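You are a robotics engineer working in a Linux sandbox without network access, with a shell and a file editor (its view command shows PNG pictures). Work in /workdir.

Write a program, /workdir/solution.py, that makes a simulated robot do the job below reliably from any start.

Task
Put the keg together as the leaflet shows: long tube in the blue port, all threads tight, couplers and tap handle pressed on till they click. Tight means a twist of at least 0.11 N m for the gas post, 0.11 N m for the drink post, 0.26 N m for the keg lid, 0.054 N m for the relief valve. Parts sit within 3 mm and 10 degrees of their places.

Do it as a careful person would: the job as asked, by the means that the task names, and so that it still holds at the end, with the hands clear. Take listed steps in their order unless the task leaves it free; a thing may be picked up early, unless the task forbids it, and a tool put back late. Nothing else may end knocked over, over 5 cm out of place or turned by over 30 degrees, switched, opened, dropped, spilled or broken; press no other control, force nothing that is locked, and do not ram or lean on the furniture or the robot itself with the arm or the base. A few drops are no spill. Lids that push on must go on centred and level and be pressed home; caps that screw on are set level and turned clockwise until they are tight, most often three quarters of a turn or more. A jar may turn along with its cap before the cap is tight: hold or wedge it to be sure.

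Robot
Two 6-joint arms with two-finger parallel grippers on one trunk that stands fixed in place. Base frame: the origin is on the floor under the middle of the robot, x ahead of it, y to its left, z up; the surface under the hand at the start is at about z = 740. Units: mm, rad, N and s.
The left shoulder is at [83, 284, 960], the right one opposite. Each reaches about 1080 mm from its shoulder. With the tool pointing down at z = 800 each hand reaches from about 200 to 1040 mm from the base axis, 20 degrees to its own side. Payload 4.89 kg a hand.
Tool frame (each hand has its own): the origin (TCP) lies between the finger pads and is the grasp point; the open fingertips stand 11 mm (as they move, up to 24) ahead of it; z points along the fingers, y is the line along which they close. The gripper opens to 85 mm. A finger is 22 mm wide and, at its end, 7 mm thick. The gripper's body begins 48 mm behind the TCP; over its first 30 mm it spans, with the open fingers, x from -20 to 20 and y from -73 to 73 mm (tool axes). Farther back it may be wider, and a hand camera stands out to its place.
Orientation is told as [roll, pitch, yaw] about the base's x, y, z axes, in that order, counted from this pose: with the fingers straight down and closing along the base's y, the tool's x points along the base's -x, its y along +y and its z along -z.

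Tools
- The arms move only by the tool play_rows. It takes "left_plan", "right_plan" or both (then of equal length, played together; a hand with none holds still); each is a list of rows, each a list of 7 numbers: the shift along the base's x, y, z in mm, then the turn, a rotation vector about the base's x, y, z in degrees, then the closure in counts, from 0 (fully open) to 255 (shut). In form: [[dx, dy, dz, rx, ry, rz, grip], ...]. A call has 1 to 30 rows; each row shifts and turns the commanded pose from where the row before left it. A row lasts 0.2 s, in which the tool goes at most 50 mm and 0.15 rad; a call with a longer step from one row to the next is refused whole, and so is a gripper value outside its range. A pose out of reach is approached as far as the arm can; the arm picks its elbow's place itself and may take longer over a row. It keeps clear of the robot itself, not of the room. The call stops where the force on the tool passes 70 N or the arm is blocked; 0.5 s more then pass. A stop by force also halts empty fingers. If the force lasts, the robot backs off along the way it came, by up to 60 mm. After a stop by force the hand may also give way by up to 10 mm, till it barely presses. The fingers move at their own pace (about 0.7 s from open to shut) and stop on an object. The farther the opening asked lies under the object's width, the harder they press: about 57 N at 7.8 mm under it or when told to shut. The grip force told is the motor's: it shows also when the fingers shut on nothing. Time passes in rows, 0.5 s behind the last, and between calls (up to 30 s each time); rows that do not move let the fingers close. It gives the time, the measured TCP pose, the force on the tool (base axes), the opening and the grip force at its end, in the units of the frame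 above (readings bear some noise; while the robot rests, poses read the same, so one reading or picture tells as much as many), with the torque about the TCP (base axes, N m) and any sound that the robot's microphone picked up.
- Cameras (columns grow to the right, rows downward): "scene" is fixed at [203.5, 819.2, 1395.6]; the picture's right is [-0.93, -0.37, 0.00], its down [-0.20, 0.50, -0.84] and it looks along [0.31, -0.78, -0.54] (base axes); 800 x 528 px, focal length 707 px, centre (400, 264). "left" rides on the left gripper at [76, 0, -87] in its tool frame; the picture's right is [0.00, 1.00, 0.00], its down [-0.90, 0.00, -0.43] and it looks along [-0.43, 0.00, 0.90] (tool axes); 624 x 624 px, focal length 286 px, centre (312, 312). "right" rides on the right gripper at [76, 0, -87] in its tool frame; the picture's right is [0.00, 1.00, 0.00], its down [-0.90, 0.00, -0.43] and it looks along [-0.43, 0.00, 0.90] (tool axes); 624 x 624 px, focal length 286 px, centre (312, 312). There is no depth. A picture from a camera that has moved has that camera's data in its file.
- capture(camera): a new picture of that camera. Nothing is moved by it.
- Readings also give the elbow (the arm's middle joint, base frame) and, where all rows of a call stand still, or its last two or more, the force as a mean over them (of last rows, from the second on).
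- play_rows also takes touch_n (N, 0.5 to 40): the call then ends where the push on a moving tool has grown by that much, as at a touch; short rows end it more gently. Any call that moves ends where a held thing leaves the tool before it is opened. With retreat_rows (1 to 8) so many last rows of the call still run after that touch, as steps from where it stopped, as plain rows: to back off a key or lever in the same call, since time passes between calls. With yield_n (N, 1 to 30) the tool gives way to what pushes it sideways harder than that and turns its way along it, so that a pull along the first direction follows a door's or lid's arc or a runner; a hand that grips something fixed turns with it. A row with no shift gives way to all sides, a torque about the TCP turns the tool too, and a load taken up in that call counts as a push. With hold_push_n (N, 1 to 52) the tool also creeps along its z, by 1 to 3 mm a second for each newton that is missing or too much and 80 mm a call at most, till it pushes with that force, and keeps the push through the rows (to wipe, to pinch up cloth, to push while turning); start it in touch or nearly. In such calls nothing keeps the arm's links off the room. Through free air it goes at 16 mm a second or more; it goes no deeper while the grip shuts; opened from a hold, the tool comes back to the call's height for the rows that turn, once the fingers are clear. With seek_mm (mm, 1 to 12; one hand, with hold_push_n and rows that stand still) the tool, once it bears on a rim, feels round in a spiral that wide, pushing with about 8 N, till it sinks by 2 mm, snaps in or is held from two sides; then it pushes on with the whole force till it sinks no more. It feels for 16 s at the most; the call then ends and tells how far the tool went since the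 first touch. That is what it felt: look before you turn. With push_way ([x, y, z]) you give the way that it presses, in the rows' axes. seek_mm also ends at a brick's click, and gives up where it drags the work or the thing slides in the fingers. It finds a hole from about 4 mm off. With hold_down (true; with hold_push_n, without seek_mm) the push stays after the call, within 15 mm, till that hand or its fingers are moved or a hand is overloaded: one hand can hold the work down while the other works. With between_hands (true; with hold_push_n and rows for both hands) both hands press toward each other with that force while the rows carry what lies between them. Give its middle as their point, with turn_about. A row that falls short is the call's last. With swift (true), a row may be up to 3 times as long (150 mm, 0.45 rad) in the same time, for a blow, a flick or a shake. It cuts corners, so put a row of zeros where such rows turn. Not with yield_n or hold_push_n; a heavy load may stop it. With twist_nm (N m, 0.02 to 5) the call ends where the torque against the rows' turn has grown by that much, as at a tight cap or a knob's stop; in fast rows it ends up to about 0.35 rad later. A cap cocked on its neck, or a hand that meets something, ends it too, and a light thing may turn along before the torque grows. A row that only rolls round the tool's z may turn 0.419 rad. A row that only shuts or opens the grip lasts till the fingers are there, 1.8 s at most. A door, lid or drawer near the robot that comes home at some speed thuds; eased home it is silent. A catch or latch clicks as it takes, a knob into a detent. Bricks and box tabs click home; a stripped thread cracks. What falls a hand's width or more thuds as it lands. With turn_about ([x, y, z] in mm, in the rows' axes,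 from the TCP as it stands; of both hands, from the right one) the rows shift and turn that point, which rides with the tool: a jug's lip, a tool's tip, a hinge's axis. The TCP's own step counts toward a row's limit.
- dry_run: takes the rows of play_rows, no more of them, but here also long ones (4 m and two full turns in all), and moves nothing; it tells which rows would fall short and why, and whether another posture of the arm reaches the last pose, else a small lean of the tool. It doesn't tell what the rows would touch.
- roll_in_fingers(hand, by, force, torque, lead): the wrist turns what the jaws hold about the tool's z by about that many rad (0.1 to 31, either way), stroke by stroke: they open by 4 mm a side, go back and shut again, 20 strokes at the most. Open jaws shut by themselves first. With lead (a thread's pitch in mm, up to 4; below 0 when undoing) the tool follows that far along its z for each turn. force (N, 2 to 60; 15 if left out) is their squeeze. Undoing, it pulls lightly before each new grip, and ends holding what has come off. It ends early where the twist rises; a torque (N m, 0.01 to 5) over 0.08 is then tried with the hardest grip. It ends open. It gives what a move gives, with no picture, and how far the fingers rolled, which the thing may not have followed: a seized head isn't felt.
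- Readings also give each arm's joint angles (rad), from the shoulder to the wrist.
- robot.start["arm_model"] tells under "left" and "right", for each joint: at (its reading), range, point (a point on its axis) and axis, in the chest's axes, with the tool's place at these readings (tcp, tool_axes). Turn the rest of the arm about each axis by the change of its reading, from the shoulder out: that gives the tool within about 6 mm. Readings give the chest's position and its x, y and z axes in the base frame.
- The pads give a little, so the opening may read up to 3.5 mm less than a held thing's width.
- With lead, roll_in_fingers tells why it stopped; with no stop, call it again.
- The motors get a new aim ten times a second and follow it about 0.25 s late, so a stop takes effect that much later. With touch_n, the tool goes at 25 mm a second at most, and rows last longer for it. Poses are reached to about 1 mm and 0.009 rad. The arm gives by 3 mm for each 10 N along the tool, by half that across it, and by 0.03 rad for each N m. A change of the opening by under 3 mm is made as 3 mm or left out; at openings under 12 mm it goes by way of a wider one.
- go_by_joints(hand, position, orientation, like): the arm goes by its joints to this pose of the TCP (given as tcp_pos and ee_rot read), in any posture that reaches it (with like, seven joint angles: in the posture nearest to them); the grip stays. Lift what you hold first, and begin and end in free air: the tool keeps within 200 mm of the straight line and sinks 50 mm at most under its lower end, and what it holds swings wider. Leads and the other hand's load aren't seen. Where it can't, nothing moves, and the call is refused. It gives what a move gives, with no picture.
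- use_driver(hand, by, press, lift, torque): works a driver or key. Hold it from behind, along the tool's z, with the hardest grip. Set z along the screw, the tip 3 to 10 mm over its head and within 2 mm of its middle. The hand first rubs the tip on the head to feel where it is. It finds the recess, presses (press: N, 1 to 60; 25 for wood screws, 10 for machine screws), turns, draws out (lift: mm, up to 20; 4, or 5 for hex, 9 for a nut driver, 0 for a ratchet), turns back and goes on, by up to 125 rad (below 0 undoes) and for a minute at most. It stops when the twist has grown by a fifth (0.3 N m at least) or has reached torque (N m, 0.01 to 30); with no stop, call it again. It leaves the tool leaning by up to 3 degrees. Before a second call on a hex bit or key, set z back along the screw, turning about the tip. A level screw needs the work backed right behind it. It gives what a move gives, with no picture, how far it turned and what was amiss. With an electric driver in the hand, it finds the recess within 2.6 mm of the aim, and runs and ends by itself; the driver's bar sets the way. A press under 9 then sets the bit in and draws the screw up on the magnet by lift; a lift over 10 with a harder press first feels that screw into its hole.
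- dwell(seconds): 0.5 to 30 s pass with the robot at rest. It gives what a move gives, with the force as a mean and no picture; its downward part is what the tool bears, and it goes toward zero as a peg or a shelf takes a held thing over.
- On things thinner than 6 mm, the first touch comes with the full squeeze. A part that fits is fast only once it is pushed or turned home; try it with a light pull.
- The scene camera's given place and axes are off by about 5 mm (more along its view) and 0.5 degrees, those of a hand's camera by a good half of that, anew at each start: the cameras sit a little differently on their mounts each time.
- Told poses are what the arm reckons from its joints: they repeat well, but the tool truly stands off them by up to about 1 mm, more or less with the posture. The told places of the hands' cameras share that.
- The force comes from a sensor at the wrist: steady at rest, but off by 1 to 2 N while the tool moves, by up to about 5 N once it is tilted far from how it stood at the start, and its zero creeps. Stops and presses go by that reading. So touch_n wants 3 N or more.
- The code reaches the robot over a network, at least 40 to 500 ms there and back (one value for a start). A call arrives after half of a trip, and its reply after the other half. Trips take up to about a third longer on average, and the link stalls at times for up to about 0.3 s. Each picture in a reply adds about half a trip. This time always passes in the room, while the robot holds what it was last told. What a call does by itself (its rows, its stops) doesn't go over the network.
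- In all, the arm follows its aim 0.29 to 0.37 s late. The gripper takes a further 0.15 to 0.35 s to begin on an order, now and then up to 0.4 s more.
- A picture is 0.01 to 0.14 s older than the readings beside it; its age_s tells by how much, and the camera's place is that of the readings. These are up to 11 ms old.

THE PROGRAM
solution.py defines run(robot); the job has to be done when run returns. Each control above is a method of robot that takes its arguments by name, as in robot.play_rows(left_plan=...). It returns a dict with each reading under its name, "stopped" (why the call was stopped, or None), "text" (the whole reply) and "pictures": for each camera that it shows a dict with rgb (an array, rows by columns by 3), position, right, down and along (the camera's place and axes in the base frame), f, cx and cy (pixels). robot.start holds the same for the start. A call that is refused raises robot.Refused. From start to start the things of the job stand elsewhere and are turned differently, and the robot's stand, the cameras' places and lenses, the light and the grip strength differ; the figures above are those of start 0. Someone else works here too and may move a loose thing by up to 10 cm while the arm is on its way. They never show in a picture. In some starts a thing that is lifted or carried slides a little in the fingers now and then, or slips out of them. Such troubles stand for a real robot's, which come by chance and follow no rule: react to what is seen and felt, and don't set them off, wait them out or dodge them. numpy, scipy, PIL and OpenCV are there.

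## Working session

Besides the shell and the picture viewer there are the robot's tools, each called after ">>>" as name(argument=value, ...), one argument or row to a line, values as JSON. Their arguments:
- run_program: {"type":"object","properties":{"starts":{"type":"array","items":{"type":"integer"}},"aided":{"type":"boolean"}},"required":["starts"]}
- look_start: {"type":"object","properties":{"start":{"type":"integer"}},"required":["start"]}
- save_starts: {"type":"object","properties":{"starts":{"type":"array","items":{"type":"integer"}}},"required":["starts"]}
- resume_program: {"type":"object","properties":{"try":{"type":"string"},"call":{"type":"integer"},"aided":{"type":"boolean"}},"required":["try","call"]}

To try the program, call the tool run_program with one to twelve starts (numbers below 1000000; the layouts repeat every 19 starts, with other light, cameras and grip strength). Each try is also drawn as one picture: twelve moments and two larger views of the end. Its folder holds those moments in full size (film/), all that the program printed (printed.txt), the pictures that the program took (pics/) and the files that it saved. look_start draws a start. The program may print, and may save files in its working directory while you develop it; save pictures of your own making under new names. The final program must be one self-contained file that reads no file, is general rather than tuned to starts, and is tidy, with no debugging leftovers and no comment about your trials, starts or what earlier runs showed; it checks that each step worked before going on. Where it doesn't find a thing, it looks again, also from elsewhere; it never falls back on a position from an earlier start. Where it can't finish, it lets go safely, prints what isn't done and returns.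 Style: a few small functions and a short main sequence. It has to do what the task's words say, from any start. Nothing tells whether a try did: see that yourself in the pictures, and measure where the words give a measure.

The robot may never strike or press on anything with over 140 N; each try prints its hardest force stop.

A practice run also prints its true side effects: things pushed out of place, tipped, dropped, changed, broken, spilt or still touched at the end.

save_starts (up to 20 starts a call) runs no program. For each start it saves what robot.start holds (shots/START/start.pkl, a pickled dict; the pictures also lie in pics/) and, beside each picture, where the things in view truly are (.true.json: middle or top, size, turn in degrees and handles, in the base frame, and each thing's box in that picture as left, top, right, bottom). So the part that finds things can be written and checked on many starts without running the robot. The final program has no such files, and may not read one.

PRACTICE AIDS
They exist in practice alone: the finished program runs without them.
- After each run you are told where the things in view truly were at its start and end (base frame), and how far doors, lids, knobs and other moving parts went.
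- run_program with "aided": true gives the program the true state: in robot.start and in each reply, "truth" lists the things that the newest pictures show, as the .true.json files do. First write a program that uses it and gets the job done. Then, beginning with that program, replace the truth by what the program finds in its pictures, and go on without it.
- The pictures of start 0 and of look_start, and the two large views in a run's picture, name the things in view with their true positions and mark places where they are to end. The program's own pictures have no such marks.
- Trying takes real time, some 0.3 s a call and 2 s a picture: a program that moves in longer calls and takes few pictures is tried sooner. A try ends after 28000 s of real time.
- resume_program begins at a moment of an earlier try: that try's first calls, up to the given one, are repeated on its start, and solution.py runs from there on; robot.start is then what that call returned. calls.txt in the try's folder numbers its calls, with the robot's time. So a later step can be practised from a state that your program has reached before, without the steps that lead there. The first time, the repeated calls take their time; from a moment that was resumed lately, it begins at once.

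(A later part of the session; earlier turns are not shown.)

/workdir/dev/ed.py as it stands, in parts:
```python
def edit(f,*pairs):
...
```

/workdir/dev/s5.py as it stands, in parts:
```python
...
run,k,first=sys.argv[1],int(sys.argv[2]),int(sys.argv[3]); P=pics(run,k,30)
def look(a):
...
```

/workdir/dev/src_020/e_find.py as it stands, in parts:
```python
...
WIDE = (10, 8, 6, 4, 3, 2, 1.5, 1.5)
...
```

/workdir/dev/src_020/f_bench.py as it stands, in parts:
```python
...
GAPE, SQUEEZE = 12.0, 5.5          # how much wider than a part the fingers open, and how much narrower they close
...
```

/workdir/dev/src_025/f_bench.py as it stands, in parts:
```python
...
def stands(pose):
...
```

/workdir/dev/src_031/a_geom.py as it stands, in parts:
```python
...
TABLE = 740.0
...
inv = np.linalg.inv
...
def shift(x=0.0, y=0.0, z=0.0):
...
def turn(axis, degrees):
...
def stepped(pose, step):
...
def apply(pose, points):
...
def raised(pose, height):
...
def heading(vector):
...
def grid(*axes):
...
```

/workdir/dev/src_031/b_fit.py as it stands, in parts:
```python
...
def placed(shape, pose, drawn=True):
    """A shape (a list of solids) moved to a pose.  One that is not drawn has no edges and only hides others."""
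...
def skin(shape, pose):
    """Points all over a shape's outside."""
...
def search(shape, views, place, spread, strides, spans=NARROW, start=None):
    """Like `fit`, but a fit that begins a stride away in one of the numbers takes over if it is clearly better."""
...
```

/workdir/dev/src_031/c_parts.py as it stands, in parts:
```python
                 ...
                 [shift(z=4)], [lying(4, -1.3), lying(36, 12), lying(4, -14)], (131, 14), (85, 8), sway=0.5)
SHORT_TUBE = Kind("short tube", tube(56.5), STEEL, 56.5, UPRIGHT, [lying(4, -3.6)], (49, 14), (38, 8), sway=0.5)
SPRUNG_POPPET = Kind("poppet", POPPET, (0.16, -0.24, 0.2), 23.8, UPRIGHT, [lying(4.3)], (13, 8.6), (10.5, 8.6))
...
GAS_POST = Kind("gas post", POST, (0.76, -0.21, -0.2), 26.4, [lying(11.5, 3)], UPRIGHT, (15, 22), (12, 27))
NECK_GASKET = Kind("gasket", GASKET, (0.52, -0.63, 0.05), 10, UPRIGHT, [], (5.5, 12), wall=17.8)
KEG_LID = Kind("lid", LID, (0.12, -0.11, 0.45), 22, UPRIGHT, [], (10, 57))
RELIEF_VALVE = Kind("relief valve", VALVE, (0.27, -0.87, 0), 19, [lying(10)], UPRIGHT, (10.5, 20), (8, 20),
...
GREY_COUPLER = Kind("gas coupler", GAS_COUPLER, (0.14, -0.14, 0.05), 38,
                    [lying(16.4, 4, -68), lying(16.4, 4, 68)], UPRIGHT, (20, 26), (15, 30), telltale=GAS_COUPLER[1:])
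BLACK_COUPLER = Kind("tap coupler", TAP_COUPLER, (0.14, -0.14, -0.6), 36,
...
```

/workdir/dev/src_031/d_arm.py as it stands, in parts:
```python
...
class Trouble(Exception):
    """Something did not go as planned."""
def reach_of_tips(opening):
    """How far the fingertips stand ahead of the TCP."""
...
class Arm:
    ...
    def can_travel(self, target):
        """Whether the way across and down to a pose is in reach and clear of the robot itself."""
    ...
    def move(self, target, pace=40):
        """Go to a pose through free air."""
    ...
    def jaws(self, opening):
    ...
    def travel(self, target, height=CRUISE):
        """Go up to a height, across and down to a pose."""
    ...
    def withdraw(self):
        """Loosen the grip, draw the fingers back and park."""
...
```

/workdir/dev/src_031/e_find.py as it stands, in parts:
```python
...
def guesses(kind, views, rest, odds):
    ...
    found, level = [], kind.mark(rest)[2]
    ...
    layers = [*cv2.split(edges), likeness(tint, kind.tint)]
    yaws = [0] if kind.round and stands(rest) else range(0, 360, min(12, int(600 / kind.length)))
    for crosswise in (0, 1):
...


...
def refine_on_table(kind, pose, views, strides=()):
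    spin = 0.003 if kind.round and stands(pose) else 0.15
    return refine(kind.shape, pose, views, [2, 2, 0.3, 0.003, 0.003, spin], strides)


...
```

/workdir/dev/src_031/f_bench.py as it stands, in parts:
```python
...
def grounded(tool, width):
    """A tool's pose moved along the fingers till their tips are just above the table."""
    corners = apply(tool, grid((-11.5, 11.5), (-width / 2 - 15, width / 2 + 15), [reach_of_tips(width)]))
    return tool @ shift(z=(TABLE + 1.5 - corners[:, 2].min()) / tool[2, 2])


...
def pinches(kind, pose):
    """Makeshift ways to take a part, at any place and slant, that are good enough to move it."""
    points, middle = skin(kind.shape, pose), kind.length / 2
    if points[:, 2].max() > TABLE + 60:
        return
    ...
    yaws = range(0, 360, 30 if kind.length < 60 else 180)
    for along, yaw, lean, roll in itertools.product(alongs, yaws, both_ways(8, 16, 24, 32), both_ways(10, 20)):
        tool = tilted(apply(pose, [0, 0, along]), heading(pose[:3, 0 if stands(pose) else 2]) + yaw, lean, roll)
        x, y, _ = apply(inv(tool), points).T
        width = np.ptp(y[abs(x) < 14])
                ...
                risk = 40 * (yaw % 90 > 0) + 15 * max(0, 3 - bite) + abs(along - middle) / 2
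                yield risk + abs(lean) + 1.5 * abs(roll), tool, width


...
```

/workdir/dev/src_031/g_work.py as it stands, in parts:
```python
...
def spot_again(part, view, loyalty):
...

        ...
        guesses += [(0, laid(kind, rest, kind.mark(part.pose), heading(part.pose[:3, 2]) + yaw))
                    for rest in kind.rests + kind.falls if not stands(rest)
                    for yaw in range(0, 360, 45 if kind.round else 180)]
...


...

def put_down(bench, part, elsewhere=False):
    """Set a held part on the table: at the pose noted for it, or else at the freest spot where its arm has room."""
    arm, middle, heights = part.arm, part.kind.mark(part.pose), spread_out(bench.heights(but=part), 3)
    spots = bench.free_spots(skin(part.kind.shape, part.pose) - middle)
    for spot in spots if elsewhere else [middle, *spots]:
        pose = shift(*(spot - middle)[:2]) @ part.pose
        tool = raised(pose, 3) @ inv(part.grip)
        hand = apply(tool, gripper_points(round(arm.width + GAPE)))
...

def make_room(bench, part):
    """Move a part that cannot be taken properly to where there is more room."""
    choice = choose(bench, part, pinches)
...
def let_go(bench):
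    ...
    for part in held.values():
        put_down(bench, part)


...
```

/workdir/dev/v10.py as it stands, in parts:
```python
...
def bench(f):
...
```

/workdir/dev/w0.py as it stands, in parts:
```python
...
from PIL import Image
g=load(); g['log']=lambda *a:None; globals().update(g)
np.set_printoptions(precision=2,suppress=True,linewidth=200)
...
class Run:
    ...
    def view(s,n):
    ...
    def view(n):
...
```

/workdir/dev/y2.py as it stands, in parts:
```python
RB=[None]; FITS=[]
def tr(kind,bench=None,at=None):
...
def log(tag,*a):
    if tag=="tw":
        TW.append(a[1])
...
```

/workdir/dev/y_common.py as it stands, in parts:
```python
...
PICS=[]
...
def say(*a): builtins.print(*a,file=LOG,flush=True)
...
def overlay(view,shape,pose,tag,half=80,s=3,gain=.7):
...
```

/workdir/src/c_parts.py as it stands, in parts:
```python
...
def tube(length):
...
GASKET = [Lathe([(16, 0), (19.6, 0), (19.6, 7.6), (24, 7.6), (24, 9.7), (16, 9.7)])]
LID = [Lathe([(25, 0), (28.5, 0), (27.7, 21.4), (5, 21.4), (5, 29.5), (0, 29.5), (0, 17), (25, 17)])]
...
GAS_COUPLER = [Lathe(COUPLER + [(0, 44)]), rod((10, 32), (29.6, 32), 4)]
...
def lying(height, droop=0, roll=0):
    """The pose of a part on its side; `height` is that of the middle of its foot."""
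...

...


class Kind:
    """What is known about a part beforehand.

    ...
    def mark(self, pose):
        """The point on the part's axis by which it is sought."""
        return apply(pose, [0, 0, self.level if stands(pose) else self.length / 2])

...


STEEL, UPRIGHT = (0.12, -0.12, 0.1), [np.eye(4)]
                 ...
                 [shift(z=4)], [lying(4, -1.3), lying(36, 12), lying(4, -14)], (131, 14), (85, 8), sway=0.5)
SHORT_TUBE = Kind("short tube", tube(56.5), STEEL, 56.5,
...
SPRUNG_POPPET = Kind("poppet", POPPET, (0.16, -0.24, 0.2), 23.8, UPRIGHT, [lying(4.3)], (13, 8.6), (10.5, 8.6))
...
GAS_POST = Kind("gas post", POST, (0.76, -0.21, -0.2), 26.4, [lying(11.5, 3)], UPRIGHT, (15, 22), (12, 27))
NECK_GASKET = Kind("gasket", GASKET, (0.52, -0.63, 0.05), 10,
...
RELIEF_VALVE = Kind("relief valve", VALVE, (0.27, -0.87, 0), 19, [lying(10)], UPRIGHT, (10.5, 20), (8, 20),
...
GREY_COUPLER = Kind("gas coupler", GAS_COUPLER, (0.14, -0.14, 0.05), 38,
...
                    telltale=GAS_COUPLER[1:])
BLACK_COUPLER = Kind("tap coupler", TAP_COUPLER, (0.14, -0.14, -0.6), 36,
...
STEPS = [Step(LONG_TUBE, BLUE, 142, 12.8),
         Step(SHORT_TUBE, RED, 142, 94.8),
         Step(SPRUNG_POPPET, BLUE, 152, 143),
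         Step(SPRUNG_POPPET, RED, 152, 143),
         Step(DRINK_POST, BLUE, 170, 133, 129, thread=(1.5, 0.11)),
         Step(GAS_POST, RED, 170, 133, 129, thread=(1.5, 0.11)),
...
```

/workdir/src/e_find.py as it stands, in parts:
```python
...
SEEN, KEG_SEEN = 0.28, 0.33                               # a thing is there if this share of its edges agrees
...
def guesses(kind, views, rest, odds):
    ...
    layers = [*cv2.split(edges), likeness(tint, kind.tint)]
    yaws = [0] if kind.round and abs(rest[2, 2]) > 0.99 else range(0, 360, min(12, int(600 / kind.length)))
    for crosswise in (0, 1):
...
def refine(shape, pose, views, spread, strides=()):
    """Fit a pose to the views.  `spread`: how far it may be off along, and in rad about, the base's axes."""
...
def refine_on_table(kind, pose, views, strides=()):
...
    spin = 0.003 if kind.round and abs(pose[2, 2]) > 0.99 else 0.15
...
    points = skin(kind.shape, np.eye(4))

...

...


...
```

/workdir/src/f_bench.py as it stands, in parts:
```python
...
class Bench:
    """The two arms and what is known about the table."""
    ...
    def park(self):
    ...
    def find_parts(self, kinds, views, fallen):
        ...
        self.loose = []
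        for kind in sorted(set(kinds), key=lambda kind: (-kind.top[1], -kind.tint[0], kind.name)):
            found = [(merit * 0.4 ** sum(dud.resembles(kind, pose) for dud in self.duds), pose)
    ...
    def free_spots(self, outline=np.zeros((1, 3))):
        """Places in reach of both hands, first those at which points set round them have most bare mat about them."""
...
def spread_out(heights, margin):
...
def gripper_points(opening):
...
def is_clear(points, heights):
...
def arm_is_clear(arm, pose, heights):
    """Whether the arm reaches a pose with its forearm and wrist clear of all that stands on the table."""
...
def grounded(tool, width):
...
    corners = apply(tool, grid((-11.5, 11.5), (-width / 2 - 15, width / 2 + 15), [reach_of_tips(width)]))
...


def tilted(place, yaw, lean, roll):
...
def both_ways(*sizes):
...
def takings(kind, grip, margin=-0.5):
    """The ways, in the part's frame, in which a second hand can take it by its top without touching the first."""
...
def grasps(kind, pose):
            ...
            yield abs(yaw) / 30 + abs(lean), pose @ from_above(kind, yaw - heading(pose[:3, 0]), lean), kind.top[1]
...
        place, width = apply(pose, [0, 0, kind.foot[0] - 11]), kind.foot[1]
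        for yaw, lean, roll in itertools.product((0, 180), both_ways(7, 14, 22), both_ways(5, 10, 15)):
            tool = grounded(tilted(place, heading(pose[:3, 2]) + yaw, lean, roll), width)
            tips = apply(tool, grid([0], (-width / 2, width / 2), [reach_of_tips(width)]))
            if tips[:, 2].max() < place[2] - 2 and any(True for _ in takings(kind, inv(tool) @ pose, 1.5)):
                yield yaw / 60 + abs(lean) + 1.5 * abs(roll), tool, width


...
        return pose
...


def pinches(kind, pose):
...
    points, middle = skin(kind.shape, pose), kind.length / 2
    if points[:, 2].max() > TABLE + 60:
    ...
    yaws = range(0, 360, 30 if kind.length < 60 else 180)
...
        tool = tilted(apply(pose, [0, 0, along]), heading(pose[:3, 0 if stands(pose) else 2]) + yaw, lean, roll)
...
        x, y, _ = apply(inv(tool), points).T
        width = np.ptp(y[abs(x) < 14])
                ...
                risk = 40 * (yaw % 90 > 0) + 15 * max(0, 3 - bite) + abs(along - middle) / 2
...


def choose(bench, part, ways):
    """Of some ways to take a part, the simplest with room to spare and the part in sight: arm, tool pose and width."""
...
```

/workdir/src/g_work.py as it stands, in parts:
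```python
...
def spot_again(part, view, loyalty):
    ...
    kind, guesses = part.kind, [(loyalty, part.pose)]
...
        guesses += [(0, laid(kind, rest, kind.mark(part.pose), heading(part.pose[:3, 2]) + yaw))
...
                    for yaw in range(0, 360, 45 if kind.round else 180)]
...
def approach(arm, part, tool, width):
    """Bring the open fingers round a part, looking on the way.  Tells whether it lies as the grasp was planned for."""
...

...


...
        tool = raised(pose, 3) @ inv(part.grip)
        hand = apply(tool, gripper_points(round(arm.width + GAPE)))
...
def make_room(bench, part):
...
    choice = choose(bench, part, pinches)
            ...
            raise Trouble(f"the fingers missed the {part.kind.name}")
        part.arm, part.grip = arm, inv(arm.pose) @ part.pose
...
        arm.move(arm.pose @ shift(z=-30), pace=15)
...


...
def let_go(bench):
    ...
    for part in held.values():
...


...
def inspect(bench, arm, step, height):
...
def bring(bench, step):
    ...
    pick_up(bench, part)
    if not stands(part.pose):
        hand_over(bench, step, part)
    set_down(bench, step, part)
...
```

```bash
cd /workdir; cat > /tmp/e.py <<'E'
from ed import edit
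edit('c_parts.py',
'''class Kind:
''','''def toppled(shape, *tilts):
    """The poses of a part that touches the table with its axis tilted by these angles."""
    return [raised(turn(Y, tilt), -skin(shape, turn(Y, tilt))[:, 2].min()) for tilt in tilts]


class Kind:
''',
'''        return apply(pose, [0, 0, self.level if stands(pose) else self.length / 2])
''','''        return apply(pose, [0, 0, self.level if stands(pose) else self.length / 2])

    def is_handy(self, pose):
        """Whether it can be brought to the keg from this pose: it stands, or it lies and has a foot to be held by."""
        return stands(pose) or self.foot is not None and abs(pose[2, 2]) < 0.5
''',
'''SHORT_TUBE = Kind("short tube", tube(56.5), STEEL, 56.5, UPRIGHT, [lying(4, -3.6)], (49, 14), (38, 8), sway=0.5)''',
'''SHORT_TUBE = Kind("short tube", tube(56.5), STEEL, 56.5,
                  UPRIGHT, [lying(4, -3.6), lying(56.5, 90)], (49, 14), (38, 8), sway=0.5)''',
'''NECK_GASKET = Kind("gasket", GASKET, (0.52, -0.63, 0.05), 10, UPRIGHT, [], (5.5, 12), wall=17.8)
KEG_LID = Kind("lid", LID, (0.12, -0.11, 0.45), 22, UPRIGHT, [], (10, 57))''',
'''NECK_GASKET = Kind("gasket", GASKET, (0.52, -0.63, 0.05), 10,
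                   UPRIGHT, toppled(GASKET, 35, 65, 115, 145, 180), (5.5, 12), wall=17.8)
KEG_LID = Kind("lid", LID, (0.12, -0.11, 0.45), 22, UPRIGHT, toppled(LID, 35, 60, 92, 130, 161), (10, 57))''',
'''[lying(16.4, 4, -68), lying(16.4, 4, 68)], UPRIGHT, (20, 26), (15, 30), telltale=GAS_COUPLER[1:])''',
'''[lying(16.4, 4, -68), lying(16.4, 4, 68)], toppled(GAS_COUPLER, 0, 180), (20, 26), (15, 30),
                    telltale=GAS_COUPLER[1:])''')
edit('e_find.py',
'''    spin = 0.003 if kind.round and stands(pose) else 0.15
    return refine(kind.shape, pose, views, [2, 2, 0.3, 0.003, 0.003, spin], strides)
''','''    """Fit a part's pose to the views as it rests or, if that suits them badly, as it may lean on something."""
    spin = 0.003 if kind.round and abs(pose[2, 2]) > 0.99 else 0.15
    resting = refine(kind.shape, pose, views, [2, 2, 0.3, 0.003, 0.003, spin], strides)
    if resting[1] > SEEN + 0.05:
        return resting
    points = skin(kind.shape, np.eye(4))

    def leaning(x):
        return raised(stepped(pose, x), TABLE - apply(stepped(pose, x), points)[:, 2].min())

    x, agreement = search(kind.shape, views, lambda x, view: inv(view.camera) @ leaning(x),
                          [2, 2, 1, 0.2, 0.2, spin], strides, WIDE[2:])
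    return max(resting, (leaning(x), agreement - 0.06), key=lambda result: result[1])
''','yaws = [0] if kind.round and stands(rest) else','yaws = [0] if kind.round and abs(rest[2, 2]) > 0.99 else')
edit('f_bench.py',
'''    """A tool's pose moved along the fingers till their tips are just above the table."""
''','''    """A tool's pose, drawn back along the fingers till their tips are above the table."""
''','''    return tool @ shift(z=(TABLE + 1.5 - corners[:, 2].min()) / tool[2, 2])
''','''    return tool @ shift(z=min(0, (TABLE + 1.5 - corners[:, 2].min()) / tool[2, 2]))
''',
'''        return
    place, width = apply(pose, [0, 0, kind.foot[0] - 11]), kind.foot[1]
    for yaw, lean, roll in itertools.product((0, 180), both_ways(7, 14, 22), both_ways(5, 10, 15)):
        tool = grounded(tilted(place, heading(pose[:3, 2]) + yaw, lean, roll), width)
        tips = apply(tool, grid([0], (-width / 2, width / 2), [reach_of_tips(width)]))
        if tips[:, 2].max() < place[2] - 2 and any(True for _ in takings(kind, inv(tool) @ pose, 1.5)):
            yield yaw / 60 + abs(lean) + 1.5 * abs(roll), tool, width
''','''    elif kind.is_handy(pose):
        place, width = apply(pose, [0, 0, kind.foot[0] - 11]), kind.foot[1]
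        for yaw, lean, roll in itertools.product((0, 180), both_ways(7, 14, 22), both_ways(5, 10, 15)):
            tool = grounded(tilted(place, heading(pose[:3, 2]) + yaw, lean, roll), width)
            tips = apply(tool, grid([0], (-width / 2, width / 2), [reach_of_tips(width)]))
            if tips[:, 2].max() < place[2] - 2 and any(True for _ in takings(kind, inv(tool) @ pose, 1.5)):
                yield yaw / 60 + abs(lean) + 1.5 * abs(roll), tool, width


def righted(kind, pose, tool):
    """The pose for setting a pinched part down: unless it is handy, turned as far upright as the hand may lean."""
    if kind.is_handy(pose):
        return pose
    grip, lean = inv(tool) @ pose, np.degrees(np.arcsin(tool[2, 0]))
    tool = max((tool @ turn(Y, goal - lean) for goal in range(-45, 46, 5)), key=lambda tool: (tool @ grip)[2, 2])
    points = np.vstack([skin(kind.shape, tool @ grip), apply(tool, gripper_points(60))])
    return raised(tool @ grip, TABLE - points[:, 2].min())
''',
'''    """Makeshift ways to take a part, at any place and slant, that are good enough to move it."""
''','''    """Makeshift ways to take a part, at any place and slant, that are good enough to move it or to turn it over."""
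''',
'''    for along, yaw, lean, roll in itertools.product(alongs, yaws, both_ways(8, 16, 24, 32), both_ways(10, 20)):
        tool = tilted(apply(pose, [0, 0, along]), heading(pose[:3, 0 if stands(pose) else 2]) + yaw, lean, roll)
''','''    leans = both_ways(8, 16, 24, 32) + ([] if kind.is_handy(pose) else [44, 54])
    for along, yaw, lean, roll in itertools.product(alongs, yaws, leans, both_ways(10, 20)):
        tool = tilted(apply(pose, [0, 0, along]), heading(pose[:3, 0 if stands(pose) else 2]) + yaw, lean, roll)
        tool = tool @ shift(lean / 6)
''',
'''                yield risk + abs(lean) + 1.5 * abs(roll), tool, width
''','''                upright = righted(kind, pose, tool)[2, 2]
                yield risk + abs(lean) + 1.5 * abs(roll) - 200 * upright, tool, width
''')
edit('g_work.py',
'''    if not stands(part.pose):
        guesses +=''','''    if abs(part.pose[2, 2]) < 0.9:
        guesses +=''','for rest in kind.rests + kind.falls if not stands(rest)','for rest in kind.rests + kind.falls if abs(rest[2, 2]) < 0.9',
'''def put_down(bench, part, elsewhere=False):
    """Set a held part on the table: at the pose noted for it, or else at the freest spot where its arm has room."""
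    arm, middle, heights = part.arm, part.kind.mark(part.pose), spread_out(bench.heights(but=part), 3)
    spots = bench.free_spots(skin(part.kind.shape, part.pose) - middle)
    for spot in spots if elsewhere else [middle, *spots]:
        pose = shift(*(spot - middle)[:2]) @ part.pose
''','''def elsewhere(bench, kind, pose):
    """A part's pose moved to other spots on the table, the freest first."""
    middle = kind.mark(pose)
    return [shift(*(spot - middle)[:2]) @ pose for spot in bench.free_spots(skin(kind.shape, pose) - middle)]


def put_down(bench, part, poses):
    """Set a held part on the table, at the first of these poses at which its arm has room, or else where it was."""
    arm, heights = part.arm, spread_out(bench.heights(but=part), 3)
    for pose in poses:
''',
'''    """Move a part that cannot be taken properly to where there is more room."""''',
'''    """Move a part that cannot be taken properly to where there is more room, and turn it towards upright."""''',
'''        part.arm, part.grip = arm, inv(arm.pose) @ part.pose
        arm.move(arm.pose @ shift(z=-30), pace=15)
        put_down(bench, part, elsewhere=True)
''','''        part.arm, part.grip = arm, inv(arm.pose) @ part.pose
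        poses = elsewhere(bench, part.kind, righted(part.kind, part.pose, arm.pose))
        arm.move(arm.pose @ shift(z=-30), pace=15)
        put_down(bench, part, poses)
''','''        put_down(bench, part)
''','''        put_down(bench, part, [part.pose, *elsewhere(bench, part.kind, part.pose)])
''')
E
dev/py /tmp/e.py; sed -i "s/^g\['log'\]=lambda \*a:None/g['log']=lambda *a:print(a[1].name,[(round(float(m),3),a[1].mark(p).round().tolist(),round(np.degrees(np.arccos(np.clip(p[2,2],-1,1))))) for m,p in a[2][:4]]) if a[0]=='found' else None/" dev/s5.py; (time dev/py s5.py 033_start99 1 6) > /tmp/a.txt 2>&1 & (time dev/py s5.py 033_start99 2 6) > /tmp/b.txt 2>&1; wait; cat /tmp/a.txt /tmp/b.txt
```

```text
lid [(0.204, [620.0, -112.0, 762.0], 0), (0.041, [621.0, -112.0, 755.0], 161), (0.037, [621.0, -113.0, 756.0], 161), (0.03, [617.0, -114.0, 768.0], 35)]
gas coupler [(0.042, [441.0, -172.0, 755.0], 94), (0.01, [540.0, -219.0, 778.0], 0), (0.009, [539.0, -220.0, 778.0], 0), (0.008, [537.0, -222.0, 762.0], 180)]
tap coupler []
tap handle [(0.169, [520.0, -125.0, 750.0], 87), (0.009, [522.0, -121.0, 750.0], 87), (0.007, [374.0, 218.0, 750.0], 87), (0.006, [373.0, 204.0, 750.0], 87)]
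relief valve [(0.085, [611.0, -192.0, 750.0], 90), (0.069, [611.0, -193.0, 750.0], 90), (0.027, [610.0, -195.0, 759.0], 0), (0.01, [375.0, 216.0, 750.0], 90)]
gasket [(0.026, [561.0, -240.0, 761.0], 65), (0.02, [561.0, -239.0, 761.0], 65), (0.015, [564.0, -239.0, 764.0], 115), (0.011, [560.0, -240.0, 759.0], 55)]
('choice', 'gasket', 'pinches', 'left', np.float64(21.524528561425125), np.float64(37.951389158990594), array([ -7.88, -10.  ]))
033_start99 gasket [ 561. -240.  761.] 0.42 [False, True]

real	1m59.339s
user	1m56.446s
sys	0m1.716s
lid [(0.205, [621.0, -112.0, 762.0], 0), (0.054, [621.0, -112.0, 756.0], 161), (0.043, [621.0, -113.0, 756.0], 161), (0.033, [620.0, -110.0, 768.0], 35)]
gas coupler [(0.01, [537.0, -232.0, 755.0], 94), (0.009, [539.0, -218.0, 778.0], 0), (0.008, [517.0, 168.0, 755.0], 94), (0.008, [542.0, -218.0, 762.0], 180)]
tap coupler [(0.118, [439.0, -167.0, 754.0], 94), (0.076, [439.0, -167.0, 754.0], 94), (0.015, [448.0, -182.0, 776.0], 0), (0.007, [432.0, -159.0, 776.0], 0)]
tap handle [(0.144, [520.0, -125.0, 750.0], 87), (0.008, [521.0, -123.0, 750.0], 87), (0.006, [804.0, 7.0, 750.0], 87)]
relief valve [(0.107, [611.0, -193.0, 750.0], 90), (0.086, [611.0, -193.0, 750.0], 90), (0.032, [610.0, -196.0, 759.0], 0), (0.008, [546.0, 205.0, 750.0], 90)]
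gasket [(0.027, [561.0, -240.0, 761.0], 65), (0.021, [560.0, -239.0, 761.0], 65), (0.013, [560.0, -240.0, 759.0], 56), (0.012, [563.0, -243.0, 764.0], 115)]
033_start99 gasket [ 561. -240.  761.] 0.42 [False, False]

real	2m0.089s
user	1m57.086s
sys	0m2.118s
```

```bash
cd /workdir; cat > /tmp/e.py <<'E'
from ed import edit
edit('f_bench.py','(-kind.top[1], -kind.tint[0], kind.name)','(-kind.top[1], -kind.length, -kind.tint[0])')
E
dev/py /tmp/e.py; cat > dev/z_flip.py <<'E'

ATTEMPTS=9
ALL=list(STEPS); STEPS[:]=[s for s in ALL if s.kind in (NECK_GASKET,KEG_LID)]; TOFLIP=[NECK_GASKET,KEG_LID]
_survey=Bench.survey
Bench.survey=lambda b,kinds,attempt:_survey(b,kinds+[s.kind for s in ALL if s not in ALL[6:8]] if attempt==0 else kinds,attempt)
def steep(kind,pose):
    for yaw in range(0,360,15):
        for lean in (54,44,32):
            yield -lean*2+abs(yaw-180)/-30,grounded(tilted(apply(pose,[0,0,min(kind.length/2,12)]),yaw,lean,0)@shift(lean/6),2*kind.shape[0].outline[:,0].max()),2*kind.shape[0].outline[:,0].max()
_pick=pick_up
def pick_up(bench,part):
    if not TOFLIP: return _pick(bench,part)
    for kind in list(TOFLIP):
        part=next(p for p in bench.loose if p.kind is kind); bench.park(); TOFLIP.remove(kind)
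        c=choose(bench,part,steep)
        if c is None: say('no steep way'); continue
        arm,tool,width=c
        if not approach(arm,part,tool,width): say('moved'); continue
        arm.jaws(width-SQUEEZE); say('SQ',arm.width,arm.squeeze)
        while arm.squeeze<15 and arm.counts<255: arm.jaws(arm.width-SQUEEZE); say('SQ',arm.width,arm.squeeze)
        arm.move(arm.pose@shift(z=-30),pace=15); H=spread_out(bench.heights(but=part),5); done=False
        for h in (100,130,160):
          for spot in bench.free_spots()[:60:6]:
            for yaw in (180,150,210,0,120,240,30,-30):
                t=tilted(spot+[0,0,h],yaw,-80,0)
                if not done and is_clear(apply(t,gripper_points(70)),H) and arm_is_clear(arm,t,H) and arm.can_travel(t):
                    arm.travel(t); overlay(arm.look(),kind.shape,arm.pose,'hold'); arm.jaws(80); RB[0].dwell(seconds=2); done=True; arm.withdraw(); part.pose=shift(*spot)
        RB[0].capture(camera='scene'); PICS.pop(); say('DROP',kind.name,done,tr(kind))
    raise Trouble('dropped')
_put=put_down
def put_down(bench,part,poses):
    _put(bench,part,poses); RB[0].capture(camera='scene'); PICS.pop(); say('PUT',part.kind.name,part.kind.mark(part.pose),'tilt %.0f'%np.degrees(np.arccos(np.clip(part.pose[2,2],-1,1))),tr(part.kind))
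def fasten(bench,arm,step):
    inspect(bench,arm,step,step.rests); bench.built+=placed(step.kind.shape,step.pose(step.rests)); bench.seated=[]
E
sed -i 's/^    if tag=="tw":/    if tag=="found": a=(a[0],a[1]); say("   tilts",[round(np.degrees(np.arccos(np.clip(q[2,2],-1,1)))) for m,q in a[1][:3]],tr(a[0])) if a[0].foot is None else 0\n    if tag=="tw":/' dev/y2.py; dev/build.sh a-g dev/y_common.py dev/y2.py dev/z_flip.py
```

```text
1494 solution.py
```

>>> run_program(
  starts=[76,79],
  aided=true,
)

```text
start 76: the program ran to its end; ended at 740 s after 340 calls; force stops 0; side effects: none; picture: runs/034_start76/film.png
truly, at the start (base frame, mm): small keg middle [465.0, -10.0, 813.0], turned -91.0 degrees; short gas tube middle [553.0, -145.0, 769.0], turned -102.0 degrees; sprung poppet middle [289.0, 254.0, 753.0], turned 114.0 degrees; long dip tube middle [533.0, 144.0, 813.0], turned -90.0 degrees; sprung poppet middle [496.0, 195.0, 753.0], turned -81.0 degrees; neck gasket middle [631.0, 125.0, 745.0], turned 166.0 degrees; gas post middle [284.0, 204.0, 751.0], turned -68.0 degrees; gas coupler middle [605.0, -243.0, 753.0], turned 17.0 degrees; drink post middle [614.0, 227.0, 751.0], turned 78.0 degrees; tap coupler middle [321.0, -13.0, 750.0], turned -40.0 degrees; keg lid middle [615.0, -141.0, 755.0], turned 115.0 degrees; relief valve middle [621.0, 27.0, 750.0], turned 78.0 degrees; tap handle middle [368.0, -185.0, 750.0], turned 147.0 degrees; end panel middle [500.0, -336.0, 844.0], turned -90.0 degrees; end panel middle [500.0, -372.0, 844.0], turned -90.0 degrees; tube rack middle [460.0, 145.0, 757.0], turned -90.0 degrees
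truly, at the end (base frame, mm): small keg middle [465.0, -10.0, 813.0], turned -91.0 degrees; short gas tube middle [553.0, -145.0, 769.0], turned -102.0 degrees; sprung poppet middle [289.0, 254.0, 753.0], turned 114.0 degrees; long dip tube middle [533.0, 144.0, 813.0], turned -91.0 degrees; sprung poppet middle [496.0, 195.0, 753.0], turned -81.0 degrees; neck gasket middle [466.0, -10.0, 885.0], turned 32.0 degrees; gas post middle [284.0, 204.0, 751.0], turned -68.0 degrees; gas coupler middle [605.0, -243.0, 753.0], turned 17.0 degrees; drink post middle [614.0, 227.0, 751.0], turned 78.0 degrees; tap coupler middle [321.0, -13.0, 750.0], turned -40.0 degrees; keg lid middle [465.0, -10.0, 898.0], turned 120.0 degrees; relief valve middle [621.0, 27.0, 750.0], turned 78.0 degrees; tap handle middle [368.0, -185.0, 750.0], turned 147.0 degrees; small flask middle [330.0, 595.0, 781.0], turned -90.0 degrees; flask funnel middle [330.0, 510.0, 768.0], turned -90.0 degrees; end panel middle [500.0, -372.0, 844.0], turned -90.0 degrees
Trouble: the right arm cannot reach its goal
The keg is put together.

start 79: the program ran to its end; ended at 952 s after 549 calls; force stops 0; side effects: none; picture: runs/034_start79/film.png
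truly, at the start (base frame, mm): small keg middle [504.0, -28.0, 813.0], turned -86.0 degrees; short gas tube middle [501.0, 222.0, 769.0], turned 2.0 degrees; long dip tube middle [566.0, 113.0, 813.0], turned -100.0 degrees; sprung poppet middle [387.0, 29.0, 753.0], turned -55.0 degrees; neck gasket middle [643.0, 18.0, 745.0], turned -177.0 degrees; gas post middle [361.0, 200.0, 751.0], turned -117.0 degrees; gas coupler middle [549.0, -250.0, 753.0], turned -116.0 degrees; drink post middle [676.0, 145.0, 751.0], turned -104.0 degrees; tap coupler middle [683.0, -69.0, 750.0], turned 56.0 degrees; keg lid middle [415.0, -197.0, 755.0], turned -151.0 degrees; relief valve middle [370.0, -13.0, 750.0], turned 48.0 degrees; tap handle middle [685.0, -274.0, 750.0], turned 108.0 degrees; end panel middle [550.0, -386.0, 844.0], turned -90.0 degrees; end panel middle [550.0, -422.0, 844.0], turned -90.0 degrees; short divider middle [428.0, -386.0, 771.0], turned -90.0 degrees; short divider middle [428.0, -422.0, 771.0], turned -90.0 degrees
truly, at the end (base frame, mm): small keg middle [504.0, -28.0, 813.0], turned -86.0 degrees; short gas tube middle [501.0, 222.0, 769.0], turned 2.0 degrees; sprung poppet middle [298.0, -97.0, 753.0], turned 166.0 degrees; long dip tube middle [566.0, 113.0, 813.0], turned -100.0 degrees; neck gasket middle [504.0, -29.0, 885.0], turned 121.0 degrees; gas post middle [361.0, 200.0, 751.0], turned -117.0 degrees; gas coupler middle [549.0, -250.0, 753.0], turned -116.0 degrees; drink post middle [676.0, 145.0, 751.0], turned -104.0 degrees; tap coupler middle [683.0, -69.0, 750.0], turned 56.0 degrees; keg lid middle [504.0, -28.0, 898.0], turned -115.0 degrees; relief valve middle [370.0, -13.0, 750.0], turned 48.0 degrees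; tap handle middle [685.0, -274.0, 750.0], turned 108.0 degrees; end panel middle [573.0, -481.0, 845.0], turned -107.0 degrees; small flask middle [380.0, 545.0, 781.0], turned -90.0 degrees; side slat middle [496.0, -529.0, 771.0], turned -17.0 degrees; end panel middle [583.0, -447.0, 845.0], turned -107.0 degrees
Trouble: dropped
Trouble: the lid is not where it was seen
The keg is put together.
```

```bash
cd /workdir; ls runs | tail -20; grep -nE "SQ|DROP|PUT|tilts|choice|trouble|grasp" runs/034_start79/log.txt | head -100
```

```text
029_start67
029_start68
030_start69
030_start70
030_start71
030_start72
031_start62
031_start73
031_start74
031_start75
032_start95
032_start96
032_start97
032_start98
033_start101
033_start102
033_start103
033_start99
034_start76
034_start79
3:   tilts [0] T [415.0, -197.0, 755.0] z[ 0. 30.] tilt 0 yaw -151.0
13:   tilts [0] T [643.0, 18.0, 745.0] z[ 0. 10.] tilt 0 yaw -177.0
17:#109 t196 choice gasket steep left -112.0 48.0 [54.  0.]
22:SQ 42.7 0.6
23:SQ 37.9 1.2
24:SQ 31.9 1.1
25:SQ 26.9 2.9
26:SQ 23.3 9.0
27:SQ 22.3 18.5
29:DROP gasket True T [399.0, 161.0, 752.0] z[-6. 30.] tilt 23 yaw 87.0
31:#150 t261 choice lid steep right -109.5 57.0 [54.  0.]
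36:SQ 56.4 21.6
38:DROP lid True T [401.0, -139.0, 755.0] z[-10.  41.] tilt 159 yaw -169.0
39:#183 t317 trouble dropped
42:   tilts [161, 161, 0] T [401.0, -139.0, 755.0] z[-10.  41.] tilt 159 yaw -169.0
44:   tilts [0, 35, 35] T [399.0, 161.0, 752.0] z[-6. 30.] tilt 23 yaw 87.0
47:#285 t474 choice gasket grasps left 0.0 12 [0.01 0.01]
52:#303 t529 choice gasket grasps left 1.0 12 [-21.05  -7.41]
57:#316 t546 grasp gasket left w 12.0 gf 22.2 lean 22
65:#337 t577 choice lid pinches left -18.311 56.991 [54.  0.]
68:#353 t610 choice lid pinches right 26.171 59.08 [54.  0.]
73:#366 t636 grasp lid right w 58.8 gf 20.1 lean 54
75:PUT lid [ 610.   -150.    772.09] tilt 63 T [630.0, -179.0, 755.0] z[ 0. 30.] tilt 0 yaw -115.0
77:#386 t672 choice lid pinches right -190.113 56.988 [-0.  0.]
79:#391 t687 trouble the lid is not where it was seen
82:   tilts [0, 161, 161] T [630.0, -179.0, 755.0] z[ 0. 30.] tilt 0 yaw -115.0
85:#508 t895 choice lid grasps right 0.0 57 [-0.  0.]
90:#520 t912 grasp lid right w 56.9 gf 24.0 lean 0
```

```bash
cd /workdir; grep -nE "SQ|DROP|PUT|tilts|choice|trouble|grasp" runs/034_start76/log.txt | head -100; cat dev/z_flip.py; wc -l src/*
```

```text
3:   tilts [0] T [615.0, -141.0, 755.0] z[ 0. 30.] tilt 0 yaw 115.0
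13:   tilts [0] T [631.0, 125.0, 745.0] z[ 0. 10.] tilt 0 yaw 166.0
17:#110 t217 choice gasket steep left -73.0 48.0 [44.  0.]
22:SQ 42.8 0.7
23:SQ 38.0 1.2
24:SQ 32.8 1.0
25:SQ 26.8 1.3
27:SQ 22.4 8.3
28:SQ 21.2 30.4
31:DROP gasket True T [358.0, 130.0, 752.0] z[-6. 30.] tilt 24 yaw 68.0
33:#149 t328 choice lid steep right -101.5 57.0 [54.  0.]
34:#150 t331 trouble the right arm cannot reach its goal
37:   tilts [0, 161, 161] T [615.0, -141.0, 755.0] z[ 0. 30.] tilt 0 yaw 115.0
39:   tilts [35, 0, 145] T [358.0, 130.0, 752.0] z[-6. 30.] tilt 24 yaw 68.0
42:#251 t562 choice gasket pinches left -200.0 47.989 [-0.  0.]
45:#261 t589 choice gasket grasps left 1.0 12 [-17.17  -5.21]
50:#274 t616 grasp gasket left w 12.0 gf 37.3 lean 18
57:#298 t660 choice lid grasps right 0.0 57 [ 0.   -0.01]
62:#313 t691 grasp lid right w 56.8 gf 34.9 lean 0

ATTEMPTS=9
ALL=list(STEPS); STEPS[:]=[s for s in ALL if s.kind in (NECK_GASKET,KEG_LID)]; TOFLIP=[NECK_GASKET,KEG_LID]
_survey=Bench.survey
Bench.survey=lambda b,kinds,attempt:_survey(b,kinds+[s.kind for s in ALL if s not in ALL[6:8]] if attempt==0 else kinds,attempt)
def steep(kind,pose):
    for yaw in range(0,360,15):
        for lean in (54,44,32):
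            yield -lean*2+abs(yaw-180)/-30,grounded(tilted(apply(pose,[0,0,min(kind.length/2,12)]),yaw,lean,0)@shift(lean/6),2*kind.shape[0].outline[:,0].max()),2*kind.shape[0].outline[:,0].max()
_pick=pick_up
def pick_up(bench,part):
    if not TOFLIP: return _pick(bench,part)
    for kind in list(TOFLIP):
        part=next(p for p in bench.loose if p.kind is kind); bench.park(); TOFLIP.remove(kind)
        c=choose(bench,part,steep)
        if c is None: say('no steep way'); continue
        arm,tool,width=c
        if not approach(arm,part,tool,width): say('moved'); continue
        arm.jaws(width-SQUEEZE); say('SQ',arm.width,arm.squeeze)
        while arm.squeeze<15 and arm.counts<255: arm.jaws(arm.width-SQUEEZE); say('SQ',arm.width,arm.squeeze)
        arm.move(arm.pose@shift(z=-30),pace=15); H=spread_out(bench.heights(but=part),5); done=False
        for h in (100,130,160):
          for spot in bench.free_spots()[:60:6]:
            for yaw in (180,150,210,0,120,240,30,-30):
                t=tilted(spot+[0,0,h],yaw,-80,0)
                if not done and is_clear(apply(t,gripper_points(70)),H) and arm_is_clear(arm,t,H) and arm.can_travel(t):
                    arm.travel(t); overlay(arm.look(),kind.shape,arm.pose,'hold'); arm.jaws(80); RB[0].dwell(seconds=2); done=True; arm.withdraw(); part.pose=shift(*spot)
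        RB[0].capture(camera='scene'); PICS.pop(); say('DROP',kind.name,done,tr(kind))
    raise Trouble('dropped')
_put=put_down
def put_down(bench,part,poses):
    _put(bench,part,poses); RB[0].capture(camera='scene'); PICS.pop(); say('PUT',part.kind.name,part.kind.mark(part.pose),'tilt %.0f'%np.degrees(np.arccos(np.clip(part.pose[2,2],-1,1))),tr(part.kind))
def fasten(bench,arm,step):
    inspect(bench,arm,step,step.rests); bench.built+=placed(step.kind.shape,step.pose(step.rests)); bench.seated=[]
   77 src/a_geom.py
  172 src/b_fit.py
  116 src/c_parts.py
  174 src/d_arm.py
  192 src/e_find.py
  250 src/f_bench.py
  394 src/g_work.py
 1375 total
```

```bash
cd /workdir; cat runs/034_start79/log.txt | cut -c1-220; ls runs/034_start79; ls runs/034_start79/pics | wc -l
```

```text
#88 t131 cal 0.506 [ 0.04 -1.25  4.87  0.   -0.   -0.   -1.12  1.26  0.01]
#106 t164 cal 0.447 [ 1.8  -0.53 -0.55 -0.    0.   -0.    0.32 -1.23 -0.  ]
   tilts [0] T [415.0, -197.0, 755.0] z[ 0. 30.] tilt 0 yaw -151.0
#106 t164 found lid [(0.186, 2)]
#106 t164 found tap coupler [(0.062, 8), (0.036, 29), (0.028, 9)]
#106 t164 found gas coupler [(0.047, 5), (0.036, 9)]
#106 t164 found tap handle [(0.083, 1), (0.012, 5)]
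#106 t164 found gas post [(0.046, 3), (0.009, 322)]
#106 t164 found drink post [(0.025, 2), (0.014, 3)]
#106 t164 found relief valve [(0.103, 3), (0.032, 2), (0.011, 166)]
#106 t164 found long tube [(0.078, 1)]
#106 t164 found short tube [(0.202, 1)]
   tilts [0] T [643.0, 18.0, 745.0] z[ 0. 10.] tilt 0 yaw -177.0
#106 t164 found gasket [(0.175, 1)]
#106 t164 found poppet [(0.097, 2), (0.083, 2)]
   #109 dry_run every row is in reach
#109 t196 choice gasket steep left -112.0 48.0 [54.  0.]
#118 t210 pre gasket 0.60 [-0.27 -1.3  -0.18] margin 1.21
#120 t214 pre gasket 0.61 [-0.49 -1.15  0.1 ] margin 1.37
#122 t217 pre gasket 0.67 [-0.39 -1.02  0.41] margin 1.50
#124 t218 pre gasket 0.67 [-0.38 -0.97  0.56] margin 1.49
SQ 42.7 0.6
SQ 37.9 1.2
SQ 31.9 1.1
SQ 26.9 2.9
SQ 23.3 9.0
SQ 22.3 18.5
   #132 dry_run every row is in reach
DROP gasket True T [399.0, 161.0, 752.0] z[-6. 30.] tilt 23 yaw 87.0
   #150 dry_run every row is in reach
#150 t261 choice lid steep right -109.5 57.0 [54.  0.]
#156 t272 pre lid 0.50 [ 2.26 -0.73  0.13] margin 1.02
#158 t275 pre lid 0.50 [ 1.81 -0.48  0.2 ] margin 1.16
#160 t278 pre lid 0.48 [ 1.45 -0.54  0.19] margin 1.10
#162 t280 pre lid 0.54 [ 1.38 -0.55  0.17] margin 1.24
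SQ 56.4 21.6
   #165 dry_run every row is in reach
DROP lid True T [401.0, -139.0, 755.0] z[-10.  41.] tilt 159 yaw -169.0
#183 t317 trouble dropped
#265 t438 cal 0.501 [-0.02 -0.01  0.1  -0.   -0.   -0.   -0.03  1.12  0.  ]
#284 t474 cal 0.449 [ 0.36  0.33  0.14  0.   -0.   -0.    0.19 -1.26  0.  ]
   tilts [161, 161, 0] T [401.0, -139.0, 755.0] z[-10.  41.] tilt 159 yaw -169.0
#284 t474 found lid [(0.037, 5), (0.035, 5), (0.014, 4)]
   tilts [0, 35, 35] T [399.0, 161.0, 752.0] z[-6. 30.] tilt 23 yaw 87.0
#284 t474 found gasket [(0.053, 7), (0.051, 5), (0.035, 5)]
   #285 dry_run every row is in reach
#285 t474 choice gasket grasps left 0.0 12 [0.01 0.01]
#290 t511 pre gasket 0.43 [-0.12 -0.84  6.99] margin 0.87
#292 t515 pre gasket 0.35 [-0.2  -0.91  7.02] margin 0.86
#294 t518 pre gasket 0.58 [ 0.95 -1.57 -0.8 ] margin 1.36
   #303 dry_run every row is in reach
#303 t529 choice gasket grasps left 1.0 12 [-21.05  -7.41]
#309 t537 pre gasket 0.59 [ 1.15 -1.28 -0.69] margin 1.18
#311 t540 pre gasket 0.61 [ 1.15 -1.35 -0.39] margin 1.36
#313 t543 pre gasket 0.56 [ 0.83 -1.18 -0.29] margin 1.27
#315 t545 pre gasket 0.56 [ 0.94 -1.25 -0.26] margin 1.27
#316 t546 grasp gasket left w 12.0 gf 22.2 lean 22
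#323 t556 held gasket [-1.21  0.75 -0.04 -1.15  0.   -0.  ] 0.60 [-0.36 -0.07  0.14] tilt 1.0 T [504.0, -28.0, 907.0] z[162. 172.] tilt 1 yaw 121.0
#323 t556 keg [ 1.11  0.34 -0.11] 0.49
#325 t560 down gasket [0.06 0.49 0.33]
#331 t568 keg [ 0.08 -0.14  0.05] 0.47
#331 t568 inspect gasket [ 0.27 -0.    0.03 -0.75 -0.26 -0.  ] 0.58 T [ 1.  -0.1] z[140. 150.] tilt 0 yaw 121.0
   #336 dry_run left hand would fall short: row 3 (row 3: the arm would meet the robot's body; short by 5.0 mm and 0.0 rad; no clear posture reaches the last pose from here; it does with the tool turned by [-0.105, -0.19
   #337 dry_run every row is in reach
#337 t577 choice lid pinches left -18.311 56.991 [54.  0.]
#343 t595 pre lid 0.36 [-0.43  1.15 -4.96] margin 0.79
   #353 dry_run every row is in reach
#353 t610 choice lid pinches right 26.171 59.08 [54.  0.]
#359 t627 pre lid 0.42 [ 0.52  1.26 -4.97] margin 0.85
#361 t630 pre lid 0.34 [ 0.2   1.14 -5.07] margin 0.84
#363 t632 pre lid 0.32 [ 0.22  1.4  -5.15] margin 0.79
#365 t635 pre lid 0.35 [ 0.07  1.49 -4.91] margin 0.85
#366 t636 grasp lid right w 58.8 gf 20.1 lean 54
   #369 dry_run every row is in reach
PUT lid [ 610.   -150.    772.09] tilt 63 T [630.0, -179.0, 755.0] z[ 0. 30.] tilt 0 yaw -115.0
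   #386 dry_run every row is in reach
#386 t672 choice lid pinches right -190.113 56.988 [-0.  0.]
#391 t687 pre lid 0.07 [ 18.29 -31.1   -9.87] margin 0.00
#391 t687 trouble the lid is not where it was seen
#483 t825 cal 0.515 [-0.04 -0.3  -0.07 -0.    0.    0.   -0.93  1.25  0.  ]
#505 t863 cal 0.453 [-0.1  -0.27 -0.21 -0.    0.    0.    0.24 -1.19  0.  ]
   tilts [0, 161, 161] T [630.0, -179.0, 755.0] z[ 0. 30.] tilt 0 yaw -115.0
#505 t863 found lid [(0.186, 0), (0.034, 5), (0.029, 5)]
   #508 dry_run every row is in reach
#508 t895 choice lid grasps right 0.0 57 [-0.  0.]
#513 t902 pre lid 0.54 [0.49 0.33 0.09] margin 1.09
#515 t905 pre lid 0.49 [0.68 0.53 0.02] margin 1.13
#517 t908 pre lid 0.50 [ 0.83  0.3  -0.03] margin 1.15
#519 t910 pre lid 0.49 [0.83 0.41 0.03] margin 1.13
#520 t912 grasp lid right w 56.9 gf 24.0 lean 0
#529 t923 held lid [-0.08 -0.18  0.02 -0.02  0.   -0.  ] 0.48 [ 0.85 -0.05  0.46] tilt 0.1 T [504.0, -29.0, 920.0] z[165. 195.] tilt 0 yaw -115.0
#529 t923 keg [ 0.01 -0.15  0.04] 0.44
#531 t927 down lid [-0.03 -0.14  0.01]
#542 t939 keg [-0.23  0.36 -0.07] 0.44
#542 t939 inspect lid [ 0.35  0.06 -0.24 -0.24 -0.82 -0.  ] 0.40 T [-0.   1.2] z[143. 173.] tilt 0 yaw -115.0
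calls.txt
data.pkl
film
film.png
fits.pkl
log.txt
o001_pre_gasket.jpg
o002_pre_gasket.jpg
o003_pre_gasket.jpg
o004_pre_gasket.jpg
o005_hold.jpg
o006_pre_lid.jpg
o007_pre_lid.jpg
o008_pre_lid.jpg
o009_pre_lid.jpg
o010_hold.jpg
o011_pre_gasket.jpg
o012_pre_gasket.jpg
o013_pre_gasket.jpg
o014_pre_gasket.jpg
o015_pre_gasket.jpg
o016_pre_gasket.jpg
o017_pre_gasket.jpg
o018_held_gasket.jpg
o019_insp_gasket.jpg
o020_insp_gasket.jpg
o021_pre_lid.jpg
o022_pre_lid.jpg
o023_pre_lid.jpg
o024_pre_lid.jpg
o025_pre_lid.jpg
o026_pre_lid.jpg
o027_pre_lid.jpg
o028_pre_lid.jpg
o029_pre_lid.jpg
o030_pre_lid.jpg
o031_held_lid.jpg
o032_insp_lid.jpg
o033_insp_lid.jpg
pics
printed.txt
solution.py
258
```

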